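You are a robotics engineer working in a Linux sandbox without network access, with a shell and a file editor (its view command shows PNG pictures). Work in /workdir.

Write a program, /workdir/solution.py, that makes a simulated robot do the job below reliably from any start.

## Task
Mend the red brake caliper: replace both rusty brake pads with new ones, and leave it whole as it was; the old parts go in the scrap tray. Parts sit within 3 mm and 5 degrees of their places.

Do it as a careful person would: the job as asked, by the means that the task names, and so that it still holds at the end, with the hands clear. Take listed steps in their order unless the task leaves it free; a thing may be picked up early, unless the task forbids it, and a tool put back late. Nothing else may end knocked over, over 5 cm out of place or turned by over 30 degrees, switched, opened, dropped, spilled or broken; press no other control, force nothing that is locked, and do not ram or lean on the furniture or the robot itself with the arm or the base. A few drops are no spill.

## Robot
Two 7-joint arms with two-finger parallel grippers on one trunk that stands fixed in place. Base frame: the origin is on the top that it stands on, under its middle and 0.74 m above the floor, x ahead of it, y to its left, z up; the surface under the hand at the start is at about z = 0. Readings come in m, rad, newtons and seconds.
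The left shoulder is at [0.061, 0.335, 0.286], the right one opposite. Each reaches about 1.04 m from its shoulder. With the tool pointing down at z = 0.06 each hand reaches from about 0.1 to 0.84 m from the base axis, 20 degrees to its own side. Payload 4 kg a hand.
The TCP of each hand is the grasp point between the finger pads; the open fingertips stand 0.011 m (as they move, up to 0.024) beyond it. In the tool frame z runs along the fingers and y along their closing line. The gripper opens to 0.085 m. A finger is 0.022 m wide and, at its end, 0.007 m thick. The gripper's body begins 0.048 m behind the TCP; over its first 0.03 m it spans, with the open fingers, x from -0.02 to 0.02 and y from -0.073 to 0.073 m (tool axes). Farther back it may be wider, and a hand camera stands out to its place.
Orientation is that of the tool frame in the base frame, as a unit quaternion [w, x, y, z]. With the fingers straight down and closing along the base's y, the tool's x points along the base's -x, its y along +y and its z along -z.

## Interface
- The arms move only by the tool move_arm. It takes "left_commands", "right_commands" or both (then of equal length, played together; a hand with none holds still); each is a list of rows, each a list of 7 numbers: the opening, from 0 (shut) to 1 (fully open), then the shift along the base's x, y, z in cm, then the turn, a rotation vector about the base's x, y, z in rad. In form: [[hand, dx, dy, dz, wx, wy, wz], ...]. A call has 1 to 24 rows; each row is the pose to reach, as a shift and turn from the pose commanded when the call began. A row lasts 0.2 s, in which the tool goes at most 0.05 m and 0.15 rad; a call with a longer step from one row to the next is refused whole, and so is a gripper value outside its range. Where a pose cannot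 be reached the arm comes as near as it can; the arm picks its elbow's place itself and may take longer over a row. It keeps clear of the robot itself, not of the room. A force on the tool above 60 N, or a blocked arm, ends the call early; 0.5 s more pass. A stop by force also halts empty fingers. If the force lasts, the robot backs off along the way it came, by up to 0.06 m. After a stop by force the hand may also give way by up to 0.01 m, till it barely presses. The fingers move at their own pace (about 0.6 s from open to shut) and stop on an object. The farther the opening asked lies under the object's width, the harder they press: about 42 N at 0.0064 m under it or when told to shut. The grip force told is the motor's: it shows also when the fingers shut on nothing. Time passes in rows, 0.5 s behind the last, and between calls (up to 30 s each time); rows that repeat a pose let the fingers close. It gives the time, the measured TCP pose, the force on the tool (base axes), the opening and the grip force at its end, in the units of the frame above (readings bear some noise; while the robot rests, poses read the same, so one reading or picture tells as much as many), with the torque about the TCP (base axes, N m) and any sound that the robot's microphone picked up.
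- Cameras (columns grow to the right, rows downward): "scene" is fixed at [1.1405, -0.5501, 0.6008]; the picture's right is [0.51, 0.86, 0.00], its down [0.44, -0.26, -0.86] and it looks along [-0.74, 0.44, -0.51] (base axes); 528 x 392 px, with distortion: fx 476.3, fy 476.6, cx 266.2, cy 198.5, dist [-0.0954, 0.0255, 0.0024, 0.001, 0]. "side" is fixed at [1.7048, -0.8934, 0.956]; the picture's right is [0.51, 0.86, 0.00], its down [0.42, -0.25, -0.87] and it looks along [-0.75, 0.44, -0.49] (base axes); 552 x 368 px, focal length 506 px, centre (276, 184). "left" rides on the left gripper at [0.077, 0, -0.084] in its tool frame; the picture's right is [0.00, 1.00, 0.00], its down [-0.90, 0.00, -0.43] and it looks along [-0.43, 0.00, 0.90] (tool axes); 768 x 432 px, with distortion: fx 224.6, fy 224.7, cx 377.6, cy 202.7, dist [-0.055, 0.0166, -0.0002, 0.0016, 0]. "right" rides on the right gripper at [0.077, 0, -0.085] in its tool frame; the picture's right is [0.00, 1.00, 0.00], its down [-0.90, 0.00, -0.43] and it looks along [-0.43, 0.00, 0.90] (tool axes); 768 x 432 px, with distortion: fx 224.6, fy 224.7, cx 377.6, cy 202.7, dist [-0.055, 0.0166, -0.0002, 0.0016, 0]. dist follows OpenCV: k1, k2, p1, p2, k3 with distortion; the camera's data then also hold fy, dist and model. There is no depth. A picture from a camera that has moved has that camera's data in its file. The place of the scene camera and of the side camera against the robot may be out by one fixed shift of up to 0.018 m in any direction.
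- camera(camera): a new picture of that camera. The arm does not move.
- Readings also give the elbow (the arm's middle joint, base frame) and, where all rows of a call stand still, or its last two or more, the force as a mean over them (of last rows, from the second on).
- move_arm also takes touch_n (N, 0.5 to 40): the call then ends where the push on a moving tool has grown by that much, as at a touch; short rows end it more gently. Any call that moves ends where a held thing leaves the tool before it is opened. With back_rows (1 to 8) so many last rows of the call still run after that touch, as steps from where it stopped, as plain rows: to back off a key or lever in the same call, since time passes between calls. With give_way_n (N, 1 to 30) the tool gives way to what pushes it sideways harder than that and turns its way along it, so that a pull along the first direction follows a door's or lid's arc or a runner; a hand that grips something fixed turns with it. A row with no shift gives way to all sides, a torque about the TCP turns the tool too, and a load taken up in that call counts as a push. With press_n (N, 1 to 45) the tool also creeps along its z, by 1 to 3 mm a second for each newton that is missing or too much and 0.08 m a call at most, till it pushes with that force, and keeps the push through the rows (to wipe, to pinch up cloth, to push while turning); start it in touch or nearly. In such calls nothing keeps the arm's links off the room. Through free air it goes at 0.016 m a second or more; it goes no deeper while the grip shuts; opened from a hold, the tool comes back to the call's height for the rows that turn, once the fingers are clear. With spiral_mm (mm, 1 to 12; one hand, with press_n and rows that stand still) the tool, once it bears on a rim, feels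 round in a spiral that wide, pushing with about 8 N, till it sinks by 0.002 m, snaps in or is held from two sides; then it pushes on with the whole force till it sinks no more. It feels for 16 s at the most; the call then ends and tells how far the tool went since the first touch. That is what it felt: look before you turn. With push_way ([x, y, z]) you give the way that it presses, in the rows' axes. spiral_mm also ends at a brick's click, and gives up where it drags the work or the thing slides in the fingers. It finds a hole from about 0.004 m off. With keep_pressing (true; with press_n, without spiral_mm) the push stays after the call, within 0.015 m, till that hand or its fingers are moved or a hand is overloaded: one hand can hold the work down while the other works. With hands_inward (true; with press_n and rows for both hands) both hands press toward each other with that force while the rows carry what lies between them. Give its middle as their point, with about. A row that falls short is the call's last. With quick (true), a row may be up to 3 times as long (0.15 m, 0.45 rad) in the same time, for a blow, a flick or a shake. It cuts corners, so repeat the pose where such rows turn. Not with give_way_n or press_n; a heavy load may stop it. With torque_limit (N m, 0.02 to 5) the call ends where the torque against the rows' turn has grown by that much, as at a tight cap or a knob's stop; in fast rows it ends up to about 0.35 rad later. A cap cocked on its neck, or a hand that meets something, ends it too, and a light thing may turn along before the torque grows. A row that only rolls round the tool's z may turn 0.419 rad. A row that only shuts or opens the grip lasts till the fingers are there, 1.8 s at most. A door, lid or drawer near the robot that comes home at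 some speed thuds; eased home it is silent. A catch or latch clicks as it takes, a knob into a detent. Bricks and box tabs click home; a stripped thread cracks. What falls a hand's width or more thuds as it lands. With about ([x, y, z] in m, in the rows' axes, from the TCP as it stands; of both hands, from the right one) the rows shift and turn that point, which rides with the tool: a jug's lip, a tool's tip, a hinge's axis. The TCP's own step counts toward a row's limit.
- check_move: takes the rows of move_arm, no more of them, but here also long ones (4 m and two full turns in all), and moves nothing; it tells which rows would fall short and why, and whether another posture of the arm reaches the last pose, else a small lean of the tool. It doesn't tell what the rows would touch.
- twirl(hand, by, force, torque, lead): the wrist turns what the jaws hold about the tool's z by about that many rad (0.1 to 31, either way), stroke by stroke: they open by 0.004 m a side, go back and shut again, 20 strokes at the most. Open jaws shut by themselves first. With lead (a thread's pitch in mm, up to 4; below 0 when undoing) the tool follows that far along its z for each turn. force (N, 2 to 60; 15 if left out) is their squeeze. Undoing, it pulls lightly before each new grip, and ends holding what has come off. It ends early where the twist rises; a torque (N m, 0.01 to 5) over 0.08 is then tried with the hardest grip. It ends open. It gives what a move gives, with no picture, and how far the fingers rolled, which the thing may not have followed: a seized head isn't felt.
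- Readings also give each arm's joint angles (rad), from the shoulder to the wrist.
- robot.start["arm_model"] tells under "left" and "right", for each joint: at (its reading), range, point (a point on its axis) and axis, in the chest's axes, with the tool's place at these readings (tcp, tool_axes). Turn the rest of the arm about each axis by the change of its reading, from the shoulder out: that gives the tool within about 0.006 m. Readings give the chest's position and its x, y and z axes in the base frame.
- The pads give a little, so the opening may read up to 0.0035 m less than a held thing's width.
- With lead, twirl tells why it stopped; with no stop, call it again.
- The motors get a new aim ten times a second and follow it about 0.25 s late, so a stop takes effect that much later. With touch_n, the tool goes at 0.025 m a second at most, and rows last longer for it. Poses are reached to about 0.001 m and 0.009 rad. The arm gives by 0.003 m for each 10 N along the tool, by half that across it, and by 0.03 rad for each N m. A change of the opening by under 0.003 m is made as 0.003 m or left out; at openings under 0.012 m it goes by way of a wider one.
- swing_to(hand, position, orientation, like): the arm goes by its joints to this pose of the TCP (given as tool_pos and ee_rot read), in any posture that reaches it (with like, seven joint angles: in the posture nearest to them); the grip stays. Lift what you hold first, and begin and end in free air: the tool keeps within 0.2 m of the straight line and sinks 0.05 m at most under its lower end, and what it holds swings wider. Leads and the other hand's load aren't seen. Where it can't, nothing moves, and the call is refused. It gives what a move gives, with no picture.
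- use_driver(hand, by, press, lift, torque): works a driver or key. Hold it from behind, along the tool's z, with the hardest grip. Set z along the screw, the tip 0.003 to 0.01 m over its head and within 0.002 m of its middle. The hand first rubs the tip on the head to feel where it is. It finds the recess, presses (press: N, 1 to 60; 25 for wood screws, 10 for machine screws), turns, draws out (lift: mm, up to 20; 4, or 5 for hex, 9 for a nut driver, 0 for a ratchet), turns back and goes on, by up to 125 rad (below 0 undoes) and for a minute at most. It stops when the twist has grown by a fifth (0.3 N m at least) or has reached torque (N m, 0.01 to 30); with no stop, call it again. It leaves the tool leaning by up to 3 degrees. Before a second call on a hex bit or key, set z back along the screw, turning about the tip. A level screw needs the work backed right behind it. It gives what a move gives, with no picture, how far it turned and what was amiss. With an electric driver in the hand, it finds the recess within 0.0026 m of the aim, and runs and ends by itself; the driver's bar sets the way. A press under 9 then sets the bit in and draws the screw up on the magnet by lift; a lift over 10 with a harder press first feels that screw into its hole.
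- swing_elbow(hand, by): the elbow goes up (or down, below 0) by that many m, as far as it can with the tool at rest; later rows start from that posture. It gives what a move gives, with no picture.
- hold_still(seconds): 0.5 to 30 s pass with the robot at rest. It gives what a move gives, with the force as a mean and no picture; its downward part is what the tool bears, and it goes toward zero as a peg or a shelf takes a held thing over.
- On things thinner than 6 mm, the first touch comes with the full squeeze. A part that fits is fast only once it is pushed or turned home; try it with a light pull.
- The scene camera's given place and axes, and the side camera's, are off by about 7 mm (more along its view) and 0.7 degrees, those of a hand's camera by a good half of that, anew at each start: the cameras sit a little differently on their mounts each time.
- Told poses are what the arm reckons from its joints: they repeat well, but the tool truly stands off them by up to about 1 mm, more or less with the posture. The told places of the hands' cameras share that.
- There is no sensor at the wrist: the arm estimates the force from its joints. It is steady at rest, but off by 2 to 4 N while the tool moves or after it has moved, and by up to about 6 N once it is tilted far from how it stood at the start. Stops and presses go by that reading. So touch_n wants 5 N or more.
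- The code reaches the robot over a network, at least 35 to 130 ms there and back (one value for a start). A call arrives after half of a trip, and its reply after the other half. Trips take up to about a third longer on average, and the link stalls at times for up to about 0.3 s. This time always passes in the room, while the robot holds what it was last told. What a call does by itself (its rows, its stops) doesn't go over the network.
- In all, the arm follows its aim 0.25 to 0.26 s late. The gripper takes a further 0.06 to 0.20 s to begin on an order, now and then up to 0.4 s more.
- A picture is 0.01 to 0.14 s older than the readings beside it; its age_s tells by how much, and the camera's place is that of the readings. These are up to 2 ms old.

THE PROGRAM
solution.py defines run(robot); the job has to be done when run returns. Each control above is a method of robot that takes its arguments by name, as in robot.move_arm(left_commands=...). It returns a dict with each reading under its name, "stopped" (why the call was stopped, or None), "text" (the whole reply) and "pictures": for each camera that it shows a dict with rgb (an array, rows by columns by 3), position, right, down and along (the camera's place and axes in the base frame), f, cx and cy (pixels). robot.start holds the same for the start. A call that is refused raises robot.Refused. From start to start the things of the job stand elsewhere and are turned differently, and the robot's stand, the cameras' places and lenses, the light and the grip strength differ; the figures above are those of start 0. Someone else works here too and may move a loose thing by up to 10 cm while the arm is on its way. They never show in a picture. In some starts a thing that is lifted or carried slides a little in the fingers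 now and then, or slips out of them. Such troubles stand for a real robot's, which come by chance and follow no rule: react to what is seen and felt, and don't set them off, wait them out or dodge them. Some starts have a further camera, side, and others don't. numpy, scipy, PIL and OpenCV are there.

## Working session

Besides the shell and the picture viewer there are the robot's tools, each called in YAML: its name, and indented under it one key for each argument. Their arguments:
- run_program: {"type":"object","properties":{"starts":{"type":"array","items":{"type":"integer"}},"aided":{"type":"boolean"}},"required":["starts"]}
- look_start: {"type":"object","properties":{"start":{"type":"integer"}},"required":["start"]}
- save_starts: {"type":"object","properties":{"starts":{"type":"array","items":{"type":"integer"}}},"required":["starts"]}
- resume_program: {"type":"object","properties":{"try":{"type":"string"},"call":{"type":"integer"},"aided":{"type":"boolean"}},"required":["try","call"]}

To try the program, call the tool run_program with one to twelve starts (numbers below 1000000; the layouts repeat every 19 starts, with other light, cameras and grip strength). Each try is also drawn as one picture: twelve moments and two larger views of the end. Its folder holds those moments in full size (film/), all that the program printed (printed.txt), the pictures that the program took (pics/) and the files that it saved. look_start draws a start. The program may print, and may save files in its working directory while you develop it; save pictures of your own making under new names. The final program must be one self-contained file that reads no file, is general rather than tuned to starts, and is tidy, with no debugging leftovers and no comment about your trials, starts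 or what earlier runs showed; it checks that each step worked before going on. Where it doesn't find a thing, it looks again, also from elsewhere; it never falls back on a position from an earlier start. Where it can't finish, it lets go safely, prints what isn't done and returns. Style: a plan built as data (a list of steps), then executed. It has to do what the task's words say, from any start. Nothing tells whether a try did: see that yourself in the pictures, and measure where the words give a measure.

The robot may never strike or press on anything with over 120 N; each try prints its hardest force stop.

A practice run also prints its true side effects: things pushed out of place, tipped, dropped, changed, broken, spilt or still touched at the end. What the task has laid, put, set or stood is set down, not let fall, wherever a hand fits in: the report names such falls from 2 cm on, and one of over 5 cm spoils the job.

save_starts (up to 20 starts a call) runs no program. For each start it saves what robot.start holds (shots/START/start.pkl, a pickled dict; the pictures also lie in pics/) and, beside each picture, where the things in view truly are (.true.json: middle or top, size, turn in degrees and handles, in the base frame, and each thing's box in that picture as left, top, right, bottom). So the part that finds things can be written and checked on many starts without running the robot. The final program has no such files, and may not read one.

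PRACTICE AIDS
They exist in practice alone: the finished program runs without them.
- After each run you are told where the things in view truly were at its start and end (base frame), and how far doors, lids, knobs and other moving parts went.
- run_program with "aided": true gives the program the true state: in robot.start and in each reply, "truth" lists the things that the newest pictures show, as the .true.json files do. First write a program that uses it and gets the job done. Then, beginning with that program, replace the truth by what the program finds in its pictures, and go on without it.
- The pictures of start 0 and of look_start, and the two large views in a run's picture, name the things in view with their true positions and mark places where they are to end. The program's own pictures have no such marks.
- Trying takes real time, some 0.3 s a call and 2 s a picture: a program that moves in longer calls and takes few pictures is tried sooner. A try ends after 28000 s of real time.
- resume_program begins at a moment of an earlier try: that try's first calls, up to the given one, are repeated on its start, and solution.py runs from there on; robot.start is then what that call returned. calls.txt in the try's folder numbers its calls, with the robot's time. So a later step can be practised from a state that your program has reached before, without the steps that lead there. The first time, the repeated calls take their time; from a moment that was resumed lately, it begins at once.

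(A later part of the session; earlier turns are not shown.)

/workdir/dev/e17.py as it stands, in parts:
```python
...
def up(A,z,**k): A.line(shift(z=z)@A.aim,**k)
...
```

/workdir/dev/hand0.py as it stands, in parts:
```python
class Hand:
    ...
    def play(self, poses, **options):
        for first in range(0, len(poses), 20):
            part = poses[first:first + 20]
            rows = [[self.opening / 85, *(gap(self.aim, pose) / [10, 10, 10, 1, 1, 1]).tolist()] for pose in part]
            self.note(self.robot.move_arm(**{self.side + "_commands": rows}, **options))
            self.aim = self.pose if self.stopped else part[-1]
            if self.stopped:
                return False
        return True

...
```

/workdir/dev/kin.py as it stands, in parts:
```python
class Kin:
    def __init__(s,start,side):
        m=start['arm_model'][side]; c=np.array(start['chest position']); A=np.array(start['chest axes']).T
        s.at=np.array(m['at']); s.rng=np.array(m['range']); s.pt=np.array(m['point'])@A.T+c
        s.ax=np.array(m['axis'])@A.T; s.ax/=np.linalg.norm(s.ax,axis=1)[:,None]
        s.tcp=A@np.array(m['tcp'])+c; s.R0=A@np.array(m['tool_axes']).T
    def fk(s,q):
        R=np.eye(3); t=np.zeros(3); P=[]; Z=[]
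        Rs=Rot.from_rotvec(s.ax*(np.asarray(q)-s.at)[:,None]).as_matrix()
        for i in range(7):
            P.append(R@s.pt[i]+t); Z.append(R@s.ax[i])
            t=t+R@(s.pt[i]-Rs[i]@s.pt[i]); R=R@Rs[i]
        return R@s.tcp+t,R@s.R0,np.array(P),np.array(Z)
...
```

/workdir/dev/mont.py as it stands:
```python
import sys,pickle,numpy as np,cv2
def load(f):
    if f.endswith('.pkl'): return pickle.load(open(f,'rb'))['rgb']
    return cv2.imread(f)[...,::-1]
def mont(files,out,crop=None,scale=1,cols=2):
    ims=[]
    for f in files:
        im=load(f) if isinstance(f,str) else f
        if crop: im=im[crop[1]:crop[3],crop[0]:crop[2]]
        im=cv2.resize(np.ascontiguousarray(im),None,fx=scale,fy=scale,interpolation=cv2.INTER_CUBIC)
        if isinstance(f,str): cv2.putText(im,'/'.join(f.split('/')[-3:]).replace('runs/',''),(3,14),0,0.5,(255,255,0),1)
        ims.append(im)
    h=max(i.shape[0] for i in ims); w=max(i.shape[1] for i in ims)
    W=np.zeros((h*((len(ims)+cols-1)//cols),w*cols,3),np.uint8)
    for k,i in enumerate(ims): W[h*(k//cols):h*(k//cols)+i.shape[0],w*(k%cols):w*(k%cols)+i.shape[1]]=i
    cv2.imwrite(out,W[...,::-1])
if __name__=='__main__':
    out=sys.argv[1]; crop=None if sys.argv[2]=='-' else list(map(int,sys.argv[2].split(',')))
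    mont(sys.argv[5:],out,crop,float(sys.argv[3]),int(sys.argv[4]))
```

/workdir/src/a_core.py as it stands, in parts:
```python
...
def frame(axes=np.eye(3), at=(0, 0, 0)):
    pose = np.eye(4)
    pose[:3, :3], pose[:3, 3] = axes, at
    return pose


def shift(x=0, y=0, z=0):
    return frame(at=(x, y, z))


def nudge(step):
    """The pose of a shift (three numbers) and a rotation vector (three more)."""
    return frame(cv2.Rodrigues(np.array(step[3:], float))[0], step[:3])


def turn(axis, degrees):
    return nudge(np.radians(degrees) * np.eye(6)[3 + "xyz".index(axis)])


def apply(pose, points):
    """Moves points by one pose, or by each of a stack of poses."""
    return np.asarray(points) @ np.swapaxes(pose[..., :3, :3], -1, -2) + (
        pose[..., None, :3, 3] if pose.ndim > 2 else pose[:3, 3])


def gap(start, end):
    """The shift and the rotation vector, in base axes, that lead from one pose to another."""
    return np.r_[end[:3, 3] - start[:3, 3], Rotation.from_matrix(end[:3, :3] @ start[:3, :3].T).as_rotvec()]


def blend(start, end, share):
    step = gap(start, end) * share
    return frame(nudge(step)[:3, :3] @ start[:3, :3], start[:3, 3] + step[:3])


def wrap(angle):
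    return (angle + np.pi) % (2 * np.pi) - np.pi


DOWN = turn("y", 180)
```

resume_program:
  try: "runs/016_start0"
  call: 426
  aided: true

```text
start 0: the program ran to its end; ended at 678 s after 52 calls; force stops 0; side effects: none; picture: runs/018_start0/film.png
truly, at the start (base frame, m): new brake pad middle [0.198, -0.155, 0.036], turned 0.0 degrees; new brake pad middle [0.262, -0.155, 0.036], turned 0.0 degrees; cross spring middle [0.47, -0.135, 0.095], turned 0.0 degrees; pad pin middle [0.472, -0.162, 0.096], turned -92.0 degrees; pad pin middle [0.472, -0.108, 0.096], turned -92.0 degrees; pin clip middle [0.429, -0.135, 0.106], turned 0.0 degrees; rusty brake pad middle [0.448, -0.135, 0.072], turned 0.0 degrees; rusty brake pad middle [0.492, -0.135, 0.072], turned 180.0 degrees; scrap top [0.729, -0.093, 0.004], turned -26.0 degrees; leaflet middle [0.569, 0.152, 0.133], turned -4.0 degrees; scrap tray middle [0.729, -0.093, 0.015], turned -26.0 degrees
truly, at the end (base frame, m): new brake pad middle [0.489, -0.135, 0.072], turned 180.0 degrees; new brake pad middle [0.451, -0.136, 0.072], turned 0.0 degrees; cross spring middle [0.469, -0.135, 0.095], turned 0.0 degrees; pad pin middle [0.472, -0.162, 0.096], turned 90.0 degrees; pad pin middle [0.472, -0.108, 0.096], turned 91.0 degrees; pin clip middle [0.429, -0.135, 0.106], turned 0.0 degrees; rusty brake pad middle [0.704, -0.081, 0.008], turned -23.0 degrees; rusty brake pad middle [0.763, -0.11, 0.008], turned -28.0 degrees; scrap top [0.729, -0.093, 0.004], turned -26.0 degrees; scrap tray middle [0.729, -0.093, 0.015], turned -26.0 degrees; leaflet middle [0.569, 0.152, 0.133], turned -4.0 degrees
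, 2.29, -0.04, 0.89, 0.74] [0.88, -0.05, -0.02, 2.3, -0.0, 0.9, 0.68] 1.5
(470, -135, 200, -180) [0.32, 0.46, -0.18, 1.64, 0.09, 1.06, -0.52] [0.44, 0.44, -0.0, 1.65, 0.0, 1.05, -0.44] 3.4
(470, -135, 200, -270) [0.58, 0.44, 0.21, 1.66, -0.1, 1.05, -1.92] [0.44, 0.44, -0.0, 1.65, 0.0, 1.05, -2.01] 3.4
(400, -200, 185, -180) [0.26, 0.28, -0.13, 1.96, 0.04, 0.9, -0.41] [0.35, 0.28, -0.01, 1.96, 0.0, 0.9, -0.37] 3.4
(310, -270, 170, -150) [0.05, 0.09, -0.18, 2.28, 0.02, 0.77, 0.27] [0.21, 0.09, -0.02, 2.28, 0.0, 0.77, 0.29] 1.7
(310, -270, 60, -150) [0.14, 0.42, -0.11, 2.44, 0.14, 0.29, 0.15] [0.22, 0.41, -0.01, 2.44, 0.01, 0.28, 0.28] 1.6
(310, -270, 170, -150) [0.04, 0.09, -0.2, 2.28, 0.02, 0.77, 0.27] [0.21, 0.09, -0.02, 2.28, 0.0, 0.77, 0.29] 1.4
(470, -135, 150, -180) [0.37, 0.52, -0.1, 1.71, 0.06, 0.92, -0.5] [0.44, 0.51, -0.0, 1.72, 0.0, 0.91, -0.44] 2.2
(555, -269, 150, -180) [0.07, 0.6, -0.08, 1.56, 0.06, 0.98, -0.17] [0.12, 0.6, -0.0, 1.56, 0.0, 0.98, -0.12] 1.9
(555, -269, 60, -180) [0.06, 0.74, -0.09, 1.65, 0.09, 0.76, -0.2] [0.12, 0.74, -0.0, 1.65, 0.0, 0.76, -0.12] 1.4
(575, -160, 125, -180) [0.27, 0.72, -0.09, 1.42, 0.07, 1.0, -0.37] [0.32, 0.72, 0.0, 1.42, -0.0, 1.01, -0.31] 1.6
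(420, -250, 180, -90) [-0.21, 0.36, -0.56, 1.94, 0.24, 0.91, 1.11] [0.21, 0.3, -0.01, 1.95, 0.0, 0.89, 1.35] 3.5
(420, -280, 300, -135) [-0.23, 0.17, -0.42, 1.71, 0.07, 1.28, 0.58] [0.13, 0.15, -0.01, 1.72, 0.0, 1.27, 0.65] 2.0
swing [0.13, 0.26, -0.01, 1.93, 0.0, 0.95, 1.43] [0.09, 0.26, -0.05, 1.93, 0.01, 0.95, 1.43]
(420, -280, 200, -90) 3.3 [ 0.  -0.1  0.3 -2.8 -2.8 -1.4]
swing [0.69, 0.05, -0.02, 2.19, 0.0, 0.9, 0.86] [0.63, 0.06, -0.08, 2.19, 0.0, 0.89, 0.86]
(262, -155, 200, -90) 2.4 [ 0.  -0.3  0.5 -0.  -0.   0. ]
swing [0.88, -0.05, -0.02, 2.3, -0.0, 0.9, 0.68] [0.71, -0.05, -0.17, 2.3, -0.01, 0.89, 0.69]
(198, -155, 200, -90) 1.4 [-0.3 -0.1 -0.1 -1.4  1.4  0. ]
swing [0.44, 0.44, -0.0, 1.65, 0.0, 1.05, -2.01] [0.46, 0.45, 0.04, 1.64, -0.02, 1.05, -1.99]
(470, -135, 200, -270) 8.5 [-0.4 -0.3  0.3  0.  -2.8 -2.8]
swing [0.21, 0.09, -0.02, 2.28, 0.0, 0.77, 0.29] [0.16, 0.09, -0.08, 2.28, 0.01, 0.77, 0.28]
(310, -270, 170, -150) 7.4 [ 0.1  0.2  0.  -1.   3.9  1.6]
swing [0.12, 0.6, -0.0, 1.56, 0.0, 0.98, -0.12] [0.13, 0.6, 0.01, 1.56, -0.01, 0.98, -0.11]
(555, -269, 150, -180) 2.6 [-0.3  0.3  0.1 -2.   0.  -4. ]
swing [0.12, 0.61, -0.0, 1.57, 0.0, 0.96, -0.12] [0.13, 0.61, 0.01, 1.57, -0.01, 0.96, -0.11]
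(555, -269, 140, -180) 0.9 [ 0.3 -0.1  0.8 -2.  -2.  -4. ]
```

```bash
cd /workdir; sed 's/np.float64//g' runs/018_start0/printed.txt | head -22| cut -c1-200; python3 dev/mont.py /tmp/a.png 230,90,530,400 1.3 4 runs/018_start0/c{3,4,5,6}.pkl
```

```text
[-2.2 -0.8 -2.1  1.4 -0.7  1.3  0.1]
swing [0.13, 0.15, -0.01, 1.72, 0.0, 1.27, 0.65] [0.08, 0.15, -0.06, 1.72, 0.0, 1.27, 0.65]
c2 pin clip [ 428. -288.    3.] -111.0 90 [0.0, 0.006] tool [-38.4   9.2 176.4] w 0.0
    settle [((0.85), (3.3)), ((1.02), (6.3)), ((0.65), (4.1))]
   over [ 419.5 -310.6   29.7] [-2.5  2.2  2.9]  
[-1.2  1.2 -0.6  2.1 -0.7  0.6  2.7]
   bench [ 419.4 -310.8   21.1] [-2.6 -0.1  4.4] touch 
c3 pin clip [ 428. -288.    3.] 160.0 90 [0.0, 0.006] tool [-4.1  0.3 30.8] w 20.0
    settle [((0.53), (12.0)), ((1.04), (11.4)), ((0.97), (5.9))]
c4 pin clip [ 438. -135.  136.] 0.0 1 [0.119, 0.154] tool [-3.3 -0.4 30.9] w 20.0
    settle [((0.39), (8.5)), ((0.48), (6.5)), ((0.68), (2.0))]
   clip [ 409.5 -134.5  130.4] [-5.3 -1.5 21.3]  ['heard: snap']
c5 pin clip [ 429. -135.  106.] 0.0 0 [0.089, 0.123] tool [-4.2 -0.5 30.9] w 20.0
c6 pin clip [ 429. -135.  106.] 0.0 0 [0.089, 0.123] tool [ 41.4   0.2 110.8] w 33.6
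(420, -280, 200, -90) [-0.12, 0.28, -0.31, 1.92, 0.1, 0.96, 1.34] [0.13, 0.26, -0.01, 1.93, 0.0, 0.95, 1.43] 3.4
(262, -155, 200, -90) [0.22, 0.07, -0.52, 2.18, 0.04, 0.9, 0.81] [0.69, 0.05, -0.02, 2.19, 0.0, 0.9, 0.86] 2.2
(198, -155, 100, -90) [0.48, 0.26, -0.49, 2.48, 0.28, 0.44, 0.36] [0.88, 0.22, -0.02, 2.49, 0.01, 0.42, 0.66] 1.4
(198, -155, 200, -90) [0.28, -0.05, -0.57, 2.29, -0.04, 0.89, 0.74] [0.88, -0.05, -0.02, 2.3, -0.0, 0.9, 0.68] 1.5
(470, -135, 200, -180) [0.32, 0.46, -0.18, 1.64, 0.09, 1.06, -0.52] [0.44, 0.44, -0.0, 1.65, 0.0, 1.05, -0.44] 3.4
(470, -135, 200, -270) [0.58, 0.44, 0.21, 1.66, -0.1, 1.05, -1.92] [0.44, 0.44, -0.0, 1.65, 0.0, 1.05, -2.01] 3.4
(400, -200, 185, -180) [0.26, 0.28, -0.13, 1.96, 0.04, 0.9, -0.41] [0.35, 0.28, -0.01, 1.96, 0.0, 0.9, -0.37] 3.4
(310, -270, 170, -150) [0.05, 0.09, -0.18, 2.28, 0.02, 0.77, 0.27] [0.21, 0.09, -0.02, 2.28, 0.0, 0.77, 0.29] 1.7
```

View /tmp/a.png

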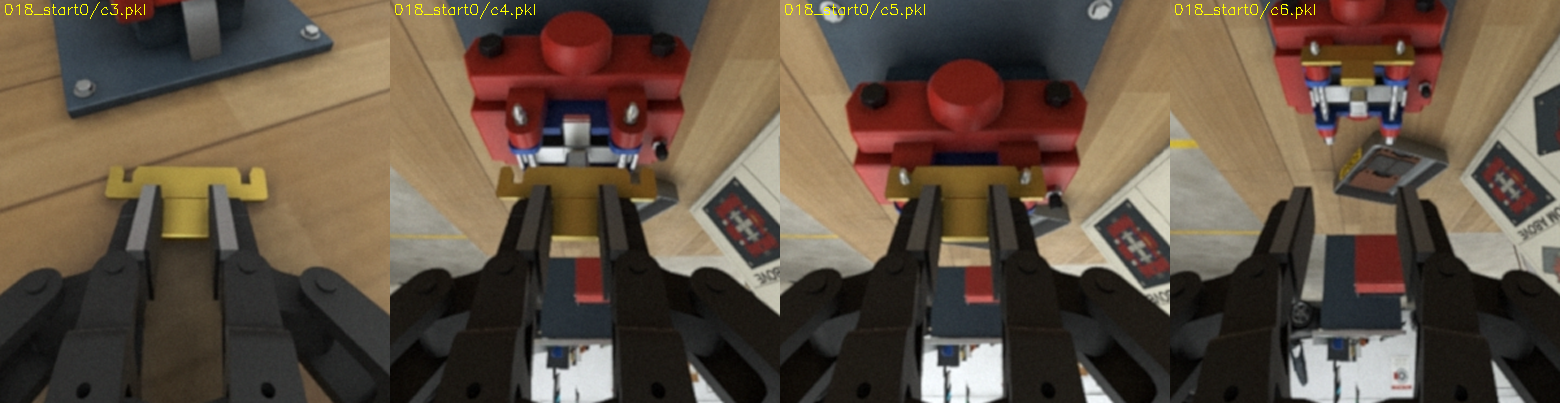

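```bash
cd /workdir; cat > src/b_models.py <<'E'


# --------------------------------------------------------------------------------------- shapes

class Solid:
    """A convex piece of one colour. Only a crisp one is modelled well enough to fit its outline."""

    def __init__(self, colour, *points, crisp=True):
        hull = ConvexHull(np.vstack(points))
        self.colour, self.crisp = colour, crisp
        self.points = hull.points[hull.vertices]
        self.planes = np.unique(hull.equations.round(4), axis=0)
        self.facets, self.normals = hull.points[hull.simplices], hull.equations[:, :3]


def box(x, y, z):
    return np.array(list(itertools.product(x, y, z)), float)


def prism(axis, ends, outline):
    return np.vstack([np.insert(np.array(outline, float), axis, end, 1) for end in ends])


def ring(centre, radius, count=16):
    angles = np.arange(count) * 2 * np.pi / count
    return np.c_[np.cos(angles), np.sin(angles)] * radius + centre


def lathe(axis, centre, *profile):
    return np.vstack([prism(axis, [height], ring(centre, radius)) for height, radius in profile])


def rounded(first, second, radius):
    """The outline of a rectangle with round corners."""
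    inner = [(min(side) + radius, max(side) - radius) for side in (first, second)]
    return np.vstack([ring(corner, radius) for corner in itertools.product(*inner)])


def both(half):
    return -half, half


SIDES = (-1, 1)
PIN_Y, PIN_Z = 27.5, 96
PIN_SLOPE = 1.73


def caliper_shape():
    arc = np.linspace(0.25, np.pi - 0.25, 16)
    flank = [(s * y, z) for s in SIDES for y, z in ((59, 69.6), (63.5, 64), (63.5, 41), (59, 34.6))]
    solids = [Solid("slate", box(both(85.9), both(85.9), (0, 6))),
              Solid("dark", box(both(26), both(45), (6, 40)), crisp=False),
              Solid("steel", prism(0, both(10), np.c_[82 * np.cos(arc), 82 * np.sin(arc) - 13]), crisp=False),
              Solid("dark", lathe(2, (0, 49), (78, 5), (97, 4)), crisp=False)]
    for s in SIDES:
        solids += [Solid("red", prism(0, both(26.3), rounded((s * 38.9, s * 62.7), (45, 78.2), 1.5))),
                   Solid("red", prism(0, (s * 26.7, s * 46.3), flank)),
                   Solid("red", lathe(0, (0, 50.6), (s * 40, 19.4), (s * 58.6, 19.4), (s * 61.6, 16.4)))]
        for t in SIDES:
            solids += [Solid("red", prism(0, (s * 26.4, s * 38.9), [*ring((t * PIN_Y, PIN_Z), 8.2), (t * 16, 69), (t * 38, 69)])),
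                       Solid("steel", lathe(2, (s * 73, t * 73), (6, 6), (10, 4)), crisp=False),
                       Solid("dark", lathe(0, (t * 49, 55), (s * 44, 6), (s * 51, 6)), crisp=False)]
    return solids


def pad_shape(colour, thickness):
    """The origin is the middle of the back's lower edge; x runs to the lining and z to the ears."""
    solids = [Solid(colour, prism(0, (0, 5), rounded(both(38), (0, 48), 3))),
              Solid("dark", box((5, thickness), both(35.5), (1, 43)))]
    for s in SIDES:
        solids += [Solid(colour, box((0, 5), (s * 8.2, s * 35.5), (45, 51))),
                   Solid(colour, prism(0, (0, 5), rounded((s * 19, s * 35.5), (45, 65), 3)))]
    return solids


def pin_shape():
    """The origin is the middle; x runs from the tip to the head."""
    return [Solid("steel", lathe(0, (0, 0), (-52, 1.5), (-47.5, 3), (38, 3))),
            Solid("steel", lathe(0, (0, 0), (37.5, 5.5), (51, 5.5), (52, 4.5)))]


def clip_shape():
    """The origin is the middle; the bar runs along y, with its slots downward and the tab on top."""
    solids = [Solid("gold", box(both(3), both(10), (-1, 17))),
              Solid("gold", box(both(1.15), both(36), (-8.5, -1))),
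              Solid("gold", box(both(1.15), both(24.6), (-17, -8)))]
    return solids + [Solid("gold", box(both(1.15), (s * 30.4, s * 36), (-17, -8))) for s in SIDES]


def spring_shape():
    """The origin lies under the knob; the short arm runs along x."""
    solids = [Solid("steel", box(both(28.5), both(7), (4, 6.5))),
              Solid("steel", box(both(8), both(35.5), (0, 2.5))),
              Solid("steel", box(both(7), both(7), (2, 23)))]
    return solids + [Solid("steel", box(both(8), (s * 33, s * 35.5), (0, 8))) for s in SIDES]


def rack_shape():
    return [Solid("pale", prism(2, (0, 20), rounded(both(60), both(47), 4)))]


def tray_shape():
    outer, solids = rounded(both(85), both(65), 12), []
    for axis, half in enumerate((85, 65)):
        for s in SIDES:
            wall = outer[s * outer[:, axis] > half - 4]
            solids.append(Solid("steel", prism(2, (0, 30), wall)))
    return solids + [Solid("steel", prism(2, (0, 4), outer))]


def fingertip(opening):
    """How far the fingertips stand beyond the tool's centre point."""
    return np.interp(opening, [20, 40, 60, 71, 85], [24.3, 22.6, 19.3, 16.5, 11])


def hand_shape(opening):
    tip, solids = fingertip(opening), [Solid("hand", box(both(38), both(40), (-80, -55)), crisp=False)]
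    for s in SIDES:
        y = s * opening / 2
        solids += [Solid("hand", box(both(11), (y, y + s * 7), (tip - 38, tip)), crisp=False),
                   Solid("hand", box(both(12), (y + s * 5, y + s * 12), [tip - 8]),
                         box(both(20), (y + s * 2, y + s * 32), [tip - 40]),
                         box(both(20), (s * 10, s * 73), (-60, -48)), crisp=False)]
    return solids


def surface(solids, spacing):
    """Points spread over the outside of the solids, their normals and colours, and the area of each."""
    random, points, normals, colours = np.random.default_rng(0), [], [], []
    for solid in solids:
        a, b, c = np.moveaxis(solid.facets, 1, 0)
        areas = np.cumsum(norm(np.cross(b - a, c - a), axis=1) / 2)
        facet = np.searchsorted(areas, np.arange(spacing ** 2 / 2, areas[-1], spacing ** 2))
        spots = np.einsum("ij,ijk->ik", random.dirichlet([1, 1, 1], len(facet)), solid.facets[facet])
        above = spots + 0.3 * solid.normals[facet]
        bare = np.all([(above @ other.planes[:, :3].T + other.planes[:, 3]).max(1) > 0 for other in solids], 0)
        points.append(spots[bare])
        normals.append(solid.normals[facet][bare])
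        colours += [solid.colour] * bare.sum()
    return np.vstack(points), np.vstack(normals), np.array(colours), spacing ** 2


class Thing:
    """A rigid thing and where it is believed to be; the pose is None while that is unknown."""

    def __init__(self, name, solids, pose=None):
        self.name, self.solids, self.pose = name, solids, pose
        self.corners = np.vstack([solid.points for solid in solids])
        self.middle = (self.corners.min(0) + self.corners.max(0)) / 2
        self.radius = norm(self.corners - self.middle, axis=1).max()

    @property
    def centre(self):
        return apply(self.pose, self.middle)
E
cat > /tmp/t.py <<'E'
exec(open('/workdir/src/a_core.py').read()); exec(open('/workdir/src/b_models.py').read())
import pickle,json,glob
for s in range(19):
    st=pickle.load(open(f'/workdir/shots/{s}/start.pkl','rb'))
    t=json.load(open(glob.glob(f'/workdir/shots/{s}/pics/*scene.true.json')[0]))['things']
    g=lambda n:[ (x['centre'][:2],x['yaw']) for x in t if x['name']==n][:1]
    print(s,np.round(st['left_tool_pos'],2),np.round(st['left_joint angles'],1)[[0,1,2,6]],np.round(st['right_tool_pos'],2),np.round(st['right_joint angles'],1)[[0,1,2,6]],g('leaflet'),g('scrap tray'),len(st['pictures']))
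E
python3 /tmp/t.py; python3 dev/mont.py /tmp/a.png - 1 3 shots/{1,15,6}/pics/000_scene.png
```

```text
0 [0.54 0.08 0.29] [ 0.2  0.6 -0.5  2.5] [ 0.37 -0.27  0.36] [ 2.  -0.5  1.2  2.3] [([0.569, 0.152], -4.0)] [([0.729, -0.093], -26.0)] 4
1 [ 0.46 -0.03  0.38] [0.8 0.6 0.1 2.4] [ 0.43 -0.46  0.3 ] [ 0.5  0.3  1.1 -2.5] [([0.43, 0.022], -89.0)] [([0.224, -0.352], -105.0)] 4
2 [0.37 0.08 0.33] [ 0.3  0.2 -0.4  2.4] [ 0.36 -0.29  0.39] [ 1.9 -0.5  1.1  2.4] [([0.515, 0.155], -9.0)] [] 4
3 [0.45 0.08 0.34] [ 0.4  0.4 -0.3  2.5] [ 0.37 -0.27  0.35] [ 2.1 -0.5  1.3  2.3] [([0.415, 0.112], -11.0)] [] 4
4 [0.46 0.01 0.39] [ 0.7  0.5 -0.   2.5] [ 0.44 -0.32  0.29] [-0.9  0.6 -1.5  2.5] [([0.419, 0.154], 17.0)] [([0.699, -0.152], 28.0)] 4
5 [0.46 0.02 0.38] [0.7 0.5 0.  2.5] [ 0.41 -0.36  0.29] [-2.2 -0.7 -1.3 -2.1] [([0.47, 0.13], -8.0)] [] 4
6 [0.45 0.31 0.3 ] [-0.8  0.5 -1.4  2.5] [ 0.45 -0.09  0.34] [ 0.3  0.4 -0.4  2.5] [([0.57, -0.138], -169.0)] [([0.256, 0.244], -162.0)] 4
7 [0.37 0.08 0.33] [ 0.5  0.2 -0.3  2.4] [ 0.43 -0.33  0.31] [ 2.1 -0.7  1.4  2.4] [([0.521, 0.155], 6.0)] [] 4
8 [0.36 0.28 0.35] [ 2.1 -0.7  1.1  2.1] [ 0.37 -0.04  0.31] [ 0.7  0.3 -0.1  2.4] [([0.605, -0.166], -166.0)] [([0.292, 0.253], -170.0)] 4
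9 [0.45 0.31 0.29] [-0.8  0.5 -1.3  2.6] [ 0.38 -0.02  0.38] [ 0.8  0.3 -0.   2.4] [([0.63, -0.085], -164.0)] [([0.227, 0.252], 170.0)] 4
10 [0.46 0.04 0.38] [ 0.5  0.4 -0.2  2.5] [ 0.41 -0.35  0.33] [ 2.  -0.7  1.3  2.4] [([0.423, 0.123], -5.0)] [] 4
11 [0.46 0.05 0.39] [ 0.5  0.4 -0.2  2.5] [ 0.35 -0.3   0.37] [ 1.9 -0.6  1.1  2.3] [([0.352, 0.15], 12.0)] [] 4
12 [0.45 0.3  0.33] [-0.8  0.5 -1.3  2.6] [ 0.45 -0.1   0.3 ] [ 0.1  0.4 -0.6  2.4] [([0.556, -0.139], 177.0)] [([0.258, 0.23], -176.0)] 4
13 [0.45 0.08 0.32] [ 0.3  0.4 -0.4  2.5] [ 0.36 -0.29  0.34] [ 2.  -0.6  1.2  2.3] [([0.474, 0.102], 1.0)] [] 4
14 [0.37 0.07 0.33] [ 0.5  0.2 -0.3  2.4] [ 0.38 -0.39  0.33] [ 1.9 -0.7  1.2  2.4] [([0.4, 0.131], -1.0)] [] 4
15 [0.46 0.03 0.39] [ 0.5  0.5 -0.3  2.4] [ 0.44 -0.45  0.35] [ 0.6  0.4  1.2 -2.5] [([0.418, 0.055], -69.0)] [([0.22, -0.335], -69.0)] 4
16 [0.36 0.29 0.35] [-1.   0.6 -1.9  2.2] [ 0.38 -0.02  0.31] [ 0.7  0.3 -0.1  2.4] [([0.453, -0.174], -168.0)] [([0.308, 0.218], -164.0)] 4
17 [0.46 0.02 0.39] [0.7 0.5 0.  2.5] [ 0.37 -0.27  0.33] [ 2.1 -0.6  1.3  2.3] [([0.566, 0.148], 16.0)] [] 4
18 [0.41 0.36 0.31] [ 2.  -0.8  1.3  2.3] [ 0.37 -0.05  0.35] [ 0.6  0.3 -0.1  2.4] [([0.452, -0.143], -169.0)] [([0.256, 0.256], -154.0)] 4
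```

View /tmp/a.png

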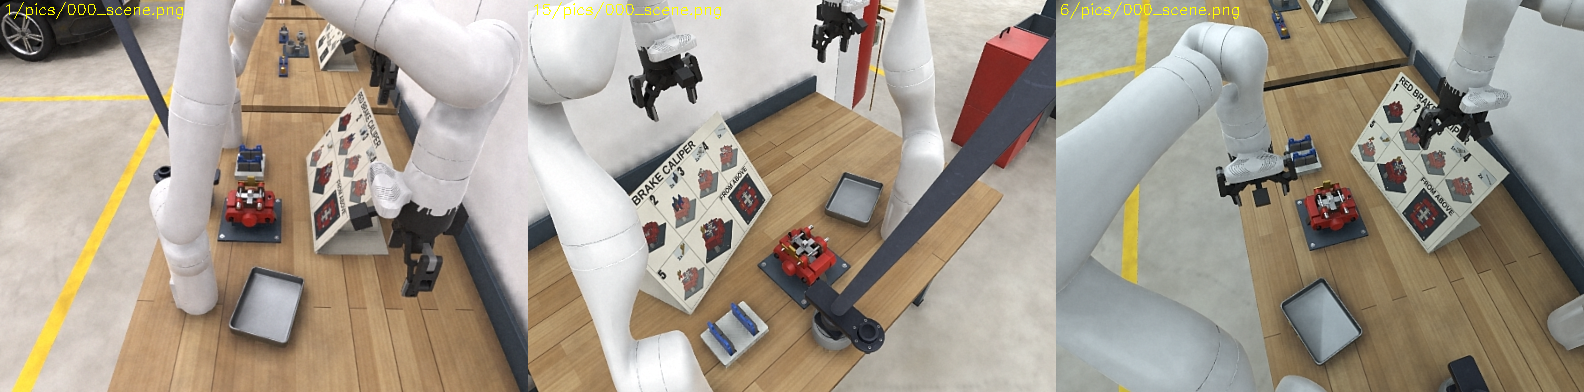

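```bash
cd /workdir; cat > src/d_arm.py <<'E'


# ------------------------------------------------------------------------------------------ arm

class Hand:
    """One arm, moved to absolute poses. Its postures are reckoned with the elbow straight up."""

    WIDE = 85

    def __init__(self, robot, side):
        self.robot, self.side = robot, side
        model = robot.start["arm_model"][side]
        chest = frame(np.transpose(robot.start["chest axes"]), 1000 * np.array(robot.start["chest position"]))
        joints = apply(chest, 1000 * np.array(model["point"] + [model["tcp"]]))
        self.shoulder = np.r_[joints[0, :2], joints[1, 2]]
        self.links = norm(np.diff([self.shoulder, *joints[[3, 5, 7]]], axis=0), axis=1)
        sense = np.sign(model["axis"][0][2])
        self.senses = np.array([sense, 1, -sense, 1, -sense, 1, -sense])
        self.limits = np.array(model["range"])
        self.note(robot.start)
        self.aim, self.opening = self.pose, min(self.width, self.WIDE)

    def note(self, reply):
        w, x, y, z = reply[self.side + "_ee_rot"]
        self.pose = frame(Rotation.from_quat([x, y, z, w]).as_matrix(), 1000 * np.array(reply[self.side + "_tool_pos"]))
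        self.width = 1000 * reply[self.side + "_width"]
        self.force = np.array(reply[self.side + "_force"])
        self.angles = np.array(reply[self.side + "_joint angles"]) * self.senses
        self.stopped, self.text = reply["stopped"], reply["text"]

    def posture(self, poses):
        """The joint angles for one pose or a stack of them, mirrored to be alike for both arms."""
        upper, fore, hand = self.links
        wrist = poses[..., :3, 3] - hand * poses[..., :3, 2] - self.shoulder
        span = np.clip(norm(wrist, axis=-1), upper - fore + 1, upper + fore)
        swing = np.arctan2(wrist[..., 1], wrist[..., 0])
        bend = np.arccos(np.clip((span ** 2 - upper ** 2 - fore ** 2) / (2 * upper * fore), -1, 1))
        lean = (np.arctan2(norm(wrist[..., :2], axis=-1), wrist[..., 2])
                - np.arctan2(fore * np.sin(bend), upper + fore * np.cos(bend)))
        forearm = Rotation.from_euler("ZY", np.stack([swing, lean + bend], -1)).as_matrix()
        rest = np.swapaxes(forearm, -1, -2) @ poses[..., :3, :3]
        roll = np.arctan2(rest[..., 1, 2], rest[..., 0, 2])
        over = np.abs(roll) > np.pi / 2
        pitch = np.arccos(np.clip(rest[..., 2, 2], -1, 1)) * np.where(over, -1, 1)
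        spin = np.arctan2(-rest[..., 2, 1], rest[..., 2, 0])
        return np.stack([swing, lean, 0 * lean, bend, wrap(roll + over * np.pi), pitch, wrap(spin + over * np.pi)], -1)

    def pose_at(self, angles):
        swing, lean, _, bend, roll, pitch, spin = np.degrees(angles)
        upper, fore, hand = self.links
        return (shift(*self.shoulder) @ turn("z", swing) @ turn("y", lean) @ shift(z=upper) @ turn("y", bend)
                @ shift(z=fore) @ turn("z", roll) @ turn("y", pitch) @ turn("z", spin + 180) @ shift(z=hand))

    def strain(self, poses):
        """A cost that grows toward the ends of the joints and is infinite for poses out of reach."""
        angles = self.posture(poses)
        room = np.minimum(angles - self.limits[:, 0], self.limits[:, 1] - angles) - [1.1, 0.2, 0, 0, 0, 0.1, 0.12]
        room[..., 3] = np.minimum(angles[..., 3] - 0.25, self.limits[3, 1] - 0.05 - angles[..., 3])
        cost = (np.clip(1 - room / [0.3, 0.3, 0.3, 0.2, 0.3, 0.3, 0.5], 0, 1) ** 2).sum(-1)
        return np.where(room.min(-1) > 0, cost, np.inf)

    def sweep(self, goal):
        """The poses on the way to the goal when all joints turn evenly."""
        start, end = self.posture(self.aim), self.posture(goal)
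        laps = (self.angles[4] + self.angles[6] - start[4] - start[6]) / (2 * np.pi)
        start[6] += 2 * np.pi * np.round(laps)
        count = int(np.abs(end - start).sum() / 0.12) + 1
        return [self.pose_at(start + (end - start) * k / count) for k in range(count)] + [goal]

    def play(self, poses, **options):
        """Runs one row to each pose and tells whether that went without a stop."""
        for first in range(0, len(poses), 20):
            part = poses[first:first + 20]
            rows = [[self.opening / self.WIDE, *(gap(self.aim, pose) / [10, 10, 10, 1, 1, 1]).tolist()] for pose in part]
            self.note(self.robot.move_arm(**{self.side + "_commands": rows}, **options))
            self.aim = self.pose if self.stopped or "out of reach" in self.text else part[-1]
            if self.aim is not part[-1]:
                return False
        return True

    def move(self, *goals, pace=35, **options):
        """Goes straight from goal to goal, by at most pace a row."""
        rows = []
        for start, goal in zip((self.aim, *goals), goals):
            step = gap(start, goal)
            count = int(np.ceil(max(norm(step[:3]) / pace, norm(step[3:]) / 0.13)))
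            rows += [blend(start, goal, k / count) for k in range(1, count + 1)]
        return self.play(rows or [self.aim], **options)

    def settle(self, goal):
        """In free air, takes out what is left of the miss."""
        for _ in range(3):
            miss = gap(self.pose, goal)
            if norm(miss[:3]) < 0.6 and norm(miss[3:]) < 0.008:
                break
            self.aim = self.pose
            self.move(goal)

    def jaws(self, opening):
        self.opening = float(np.clip(opening, 0, self.WIDE))
        self.play([self.aim])

    def swing(self, goal):
        """Goes to the goal by the joints, ending with the elbow up; tells whether it could."""
        x, y, z, w = Rotation.from_matrix(goal[:3, :3]).as_quat().tolist()
        try:
            self.note(self.robot.swing_to(hand=self.side, position=(goal[:3, 3] / 1000).tolist(), orientation=[w, x, y, z],
                                          like=(self.posture(goal) * self.senses).tolist()))
        except self.robot.Refused:
            return False
        self.aim = self.pose
        return not self.stopped
E
cat > /tmp/t.py <<'E'
for f in 'a_core b_models d_arm'.split(): exec(open(f'/workdir/src/{f}.py').read())
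import pickle
Rot=Rotation; exec(open('/workdir/dev/kin.py').read())
np.set_printoptions(precision=3,suppress=True,linewidth=170)
class R: start=pickle.load(open('/workdir/shots/0/start.pkl','rb'))
rng=np.random.default_rng(0)
for side in ('left','right'):
    h=Hand(R,side); k=Kin(R.start,side); print(h.shoulder,h.links,h.senses,h.angles,h.posture(h.pose))
    for i in range(4):
        P=shift(*rng.uniform([250,-200,50],[550,200,250]))@nudge(np.r_[0,0,0,rng.normal(size=2)*0.4,0])@turn('z',rng.uniform(0,360))@DOWN
        q=h.posture(P); p,Rm,_,_=k.fk(q*h.senses); print(q,gap(P,frame(Rm,p*1e3)),np.abs(h.pose_at(q)-P).max().round(4),h.strain(P),h.strain(np.array([P,P])))
E
python3 /tmp/t.py
```

```text
[ 60.1 330.  285.7] [420.829 314.347 309.5  ] [-1.  1.  1.  1.  1.  1.  1.] [-0.25   0.62  -0.466  1.107  0.265  1.471  2.475] [-0.485  0.573  0.     1.121  0.     1.448  2.654]
[-0.944  0.816  0.     1.502  0.292  0.752  2.539] [-1.192 -0.713 -0.104  0.     0.     0.   ] 0.0 0.044091289517549405 [0.044 0.044]
[-0.292  0.337  0.     2.223 -1.183  0.437 -2.388] [-0.072 -1.152  0.158 -0.     0.     0.   ] 0.0 0.0 [0. 0.]
[-0.843  0.729  0.     1.215 -0.043  0.835 -1.081] [-1.072 -0.93  -0.018  0.     0.     0.   ] 0.0 0.0 [0. 0.]
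[-1.199  0.936  0.     1.435  0.458  1.247 -2.379] [-1.325 -0.367 -0.158  0.     0.     0.   ] 0.0 0.0 [0. 0.]
[  60.1 -330.   285.7] [420.91  314.385 309.5  ] [ 1.  1. -1.  1. -1.  1. -1.] [ 2.04  -0.524 -1.243  1.719 -0.494  1.602 -2.314] [ 0.18   0.006  0.     1.694  0.002  1.44  -2.962]
[ 0.89   0.535  0.     1.408 -0.379  1.391  0.05 ] [-1.213  0.678 -0.281 -0.     0.    -0.   ] 0.0 0.0 [0. 0.]
[0.478 0.684 0.    1.725 0.348 0.739 1.412] [-0.619  1.234 -0.041 -0.     0.    -0.   ] 0.0 0.0 [0. 0.]
[ 1.022  0.368  0.     1.986 -1.462  0.107 -2.724] [-1.048  0.297 -0.409 -0.    -0.    -0.   ] 0.0 0.33521593130472777 [0.335 0.335]
[ 0.511  0.941  0.     1.124  0.167  1.651 -0.299] [-0.846  1.091 -0.03  -0.     0.     0.   ] 0.0 0.0009129175995346657 [0.001 0.001]
```

```bash
cd /workdir; cat > dev/e18.py <<'E'
import pickle
np.set_printoptions(precision=1,suppress=True,linewidth=170)
MOUNT=frame(np.array([[0,1,0],[-0.9021,0,-0.4315],[-0.4315,0,0.9021]]).T,(77,0,-85))
def eye(target,dist,az,el): return shift(*target)@turn('z',az)@turn('y',el+90)@turn('z',90)@shift(z=-dist)@turn('z',180)@inv(MOUNT)
def things(r):
    t=r.get('truth') or []; return t['things'] if isinstance(t,dict) else t
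def run(robot):
    H={s:Hand(robot,s) for s in ('left','right')}; T=things(robot.start)
    pads=[1e3*np.array(t['centre']) for t in T if t['name']=='new brake pad']; old=[1e3*np.array(t['centre']) for t in T if t['name']=='rusty brake pad']
    c=np.mean(old,0); side='left' if c[1]>0 else 'right'; A=H[side]; B=H['left' if side=='right' else 'right']
    for h in (B,A): h.move(shift(z=420-h.aim[2,3])@h.aim)
    print('park',B.swing(shift(400,B.shoulder[1],420)@turn('z',180)@DOWN),B.angles)
    def shot(name,P):
        hi=P.copy(); hi[2,3]=max(P[2,3],250); cur=A.aim.copy(); cur[2,3]=max(cur[2,3],250); A.move(cur)
        ok=A.swing(hi); A.move(P); r=robot.camera(camera=side)
        pickle.dump(dict(r['pictures'][side],tp=A.pose[:3,3]/1e3,tR=A.pose[:3,:3],truth=things(r),width=A.width/1e3),open(name+'.pkl','wb')); print(name,ok,P[:3,3],gap(A.pose,P)[:3],A.stopped); return things(r)
    def pick(target,dist,els,n):
        out=[]
        for k in range(n):
            C=[eye(target,dist,az,el) for az in np.arange(-30,31,15)+k*360/n+np.degrees(np.arctan2(*(target-A.shoulder)[1::-1]))+180/n for el in els]
            s=A.strain(np.array(C))+np.array([0.02*abs(a)+0.3*i for a in range(-2,3) for i in range(len(els))])
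            if np.isfinite(s.min()): out.append(C[s.argmin()])
        return out
    seen=[]
    for i,P in enumerate(pick(np.r_[c[:2],40],420,(70,85,60),3)): seen+=shot(f'o{i}',P)
    for i,P in enumerate(pick(np.r_[c[:2],70],165,(65,55,80),4)): seen+=shot(f'c{i}',P)
    for n,name in (('r','new brake pad'),('t','scrap tray')):
        p=[1e3*np.array(t['centre']) for t in seen+T if t['name']==name]
        for i,P in enumerate(pick(np.mean(p,0),220,(65,55,80),2)): shot(f'{n}{i}',P)
E
cat src/a_core.py src/d_arm.py dev/e18.py > solution.py; python3 -c "
exec(open('solution.py').read()); print(eye([0,0,0],150,0,64.44).round(2))
import pickle
for s in range(19):
    import json,glob
    print(s,sum(t['name']=='rusty brake pad' for f in glob.glob(f'shots/{s}/pics/*.true.json') for t in json.load(open(f))['things']),end='; ')"
```

```text
[[  0.6   0.    0.8 -46.9]
 [  0.   -1.    0.   -0. ]
 [  0.8   0.   -0.6  22. ]
 [  0.    0.    0.    1. ]]
0 8; 1 8; 2 8; 3 8; 4 8; 5 8; 6 8; 7 8; 8 8; 9 8; 10 8; 11 8; 12 8; 13 8; 14 8; 15 8; 16 8; 17 8; 18 8; 
```

```bash
cd /workdir; sed -i "s/@shift(z=-dist)@turn('z',180)@inv/@shift(z=-dist)@inv/" dev/e18.py; cat src/a_core.py src/d_arm.py dev/e18.py > solution.py; python3 -c "
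exec(open('solution.py').read()); print(eye([0,0,0],150,0,64.44).round(2))"
```

```text
[[-1.  -0.  -0.  12.3]
 [-0.   1.  -0.   0. ]
 [ 0.  -0.  -1.  50.3]
 [ 0.   0.   0.   1. ]]
```

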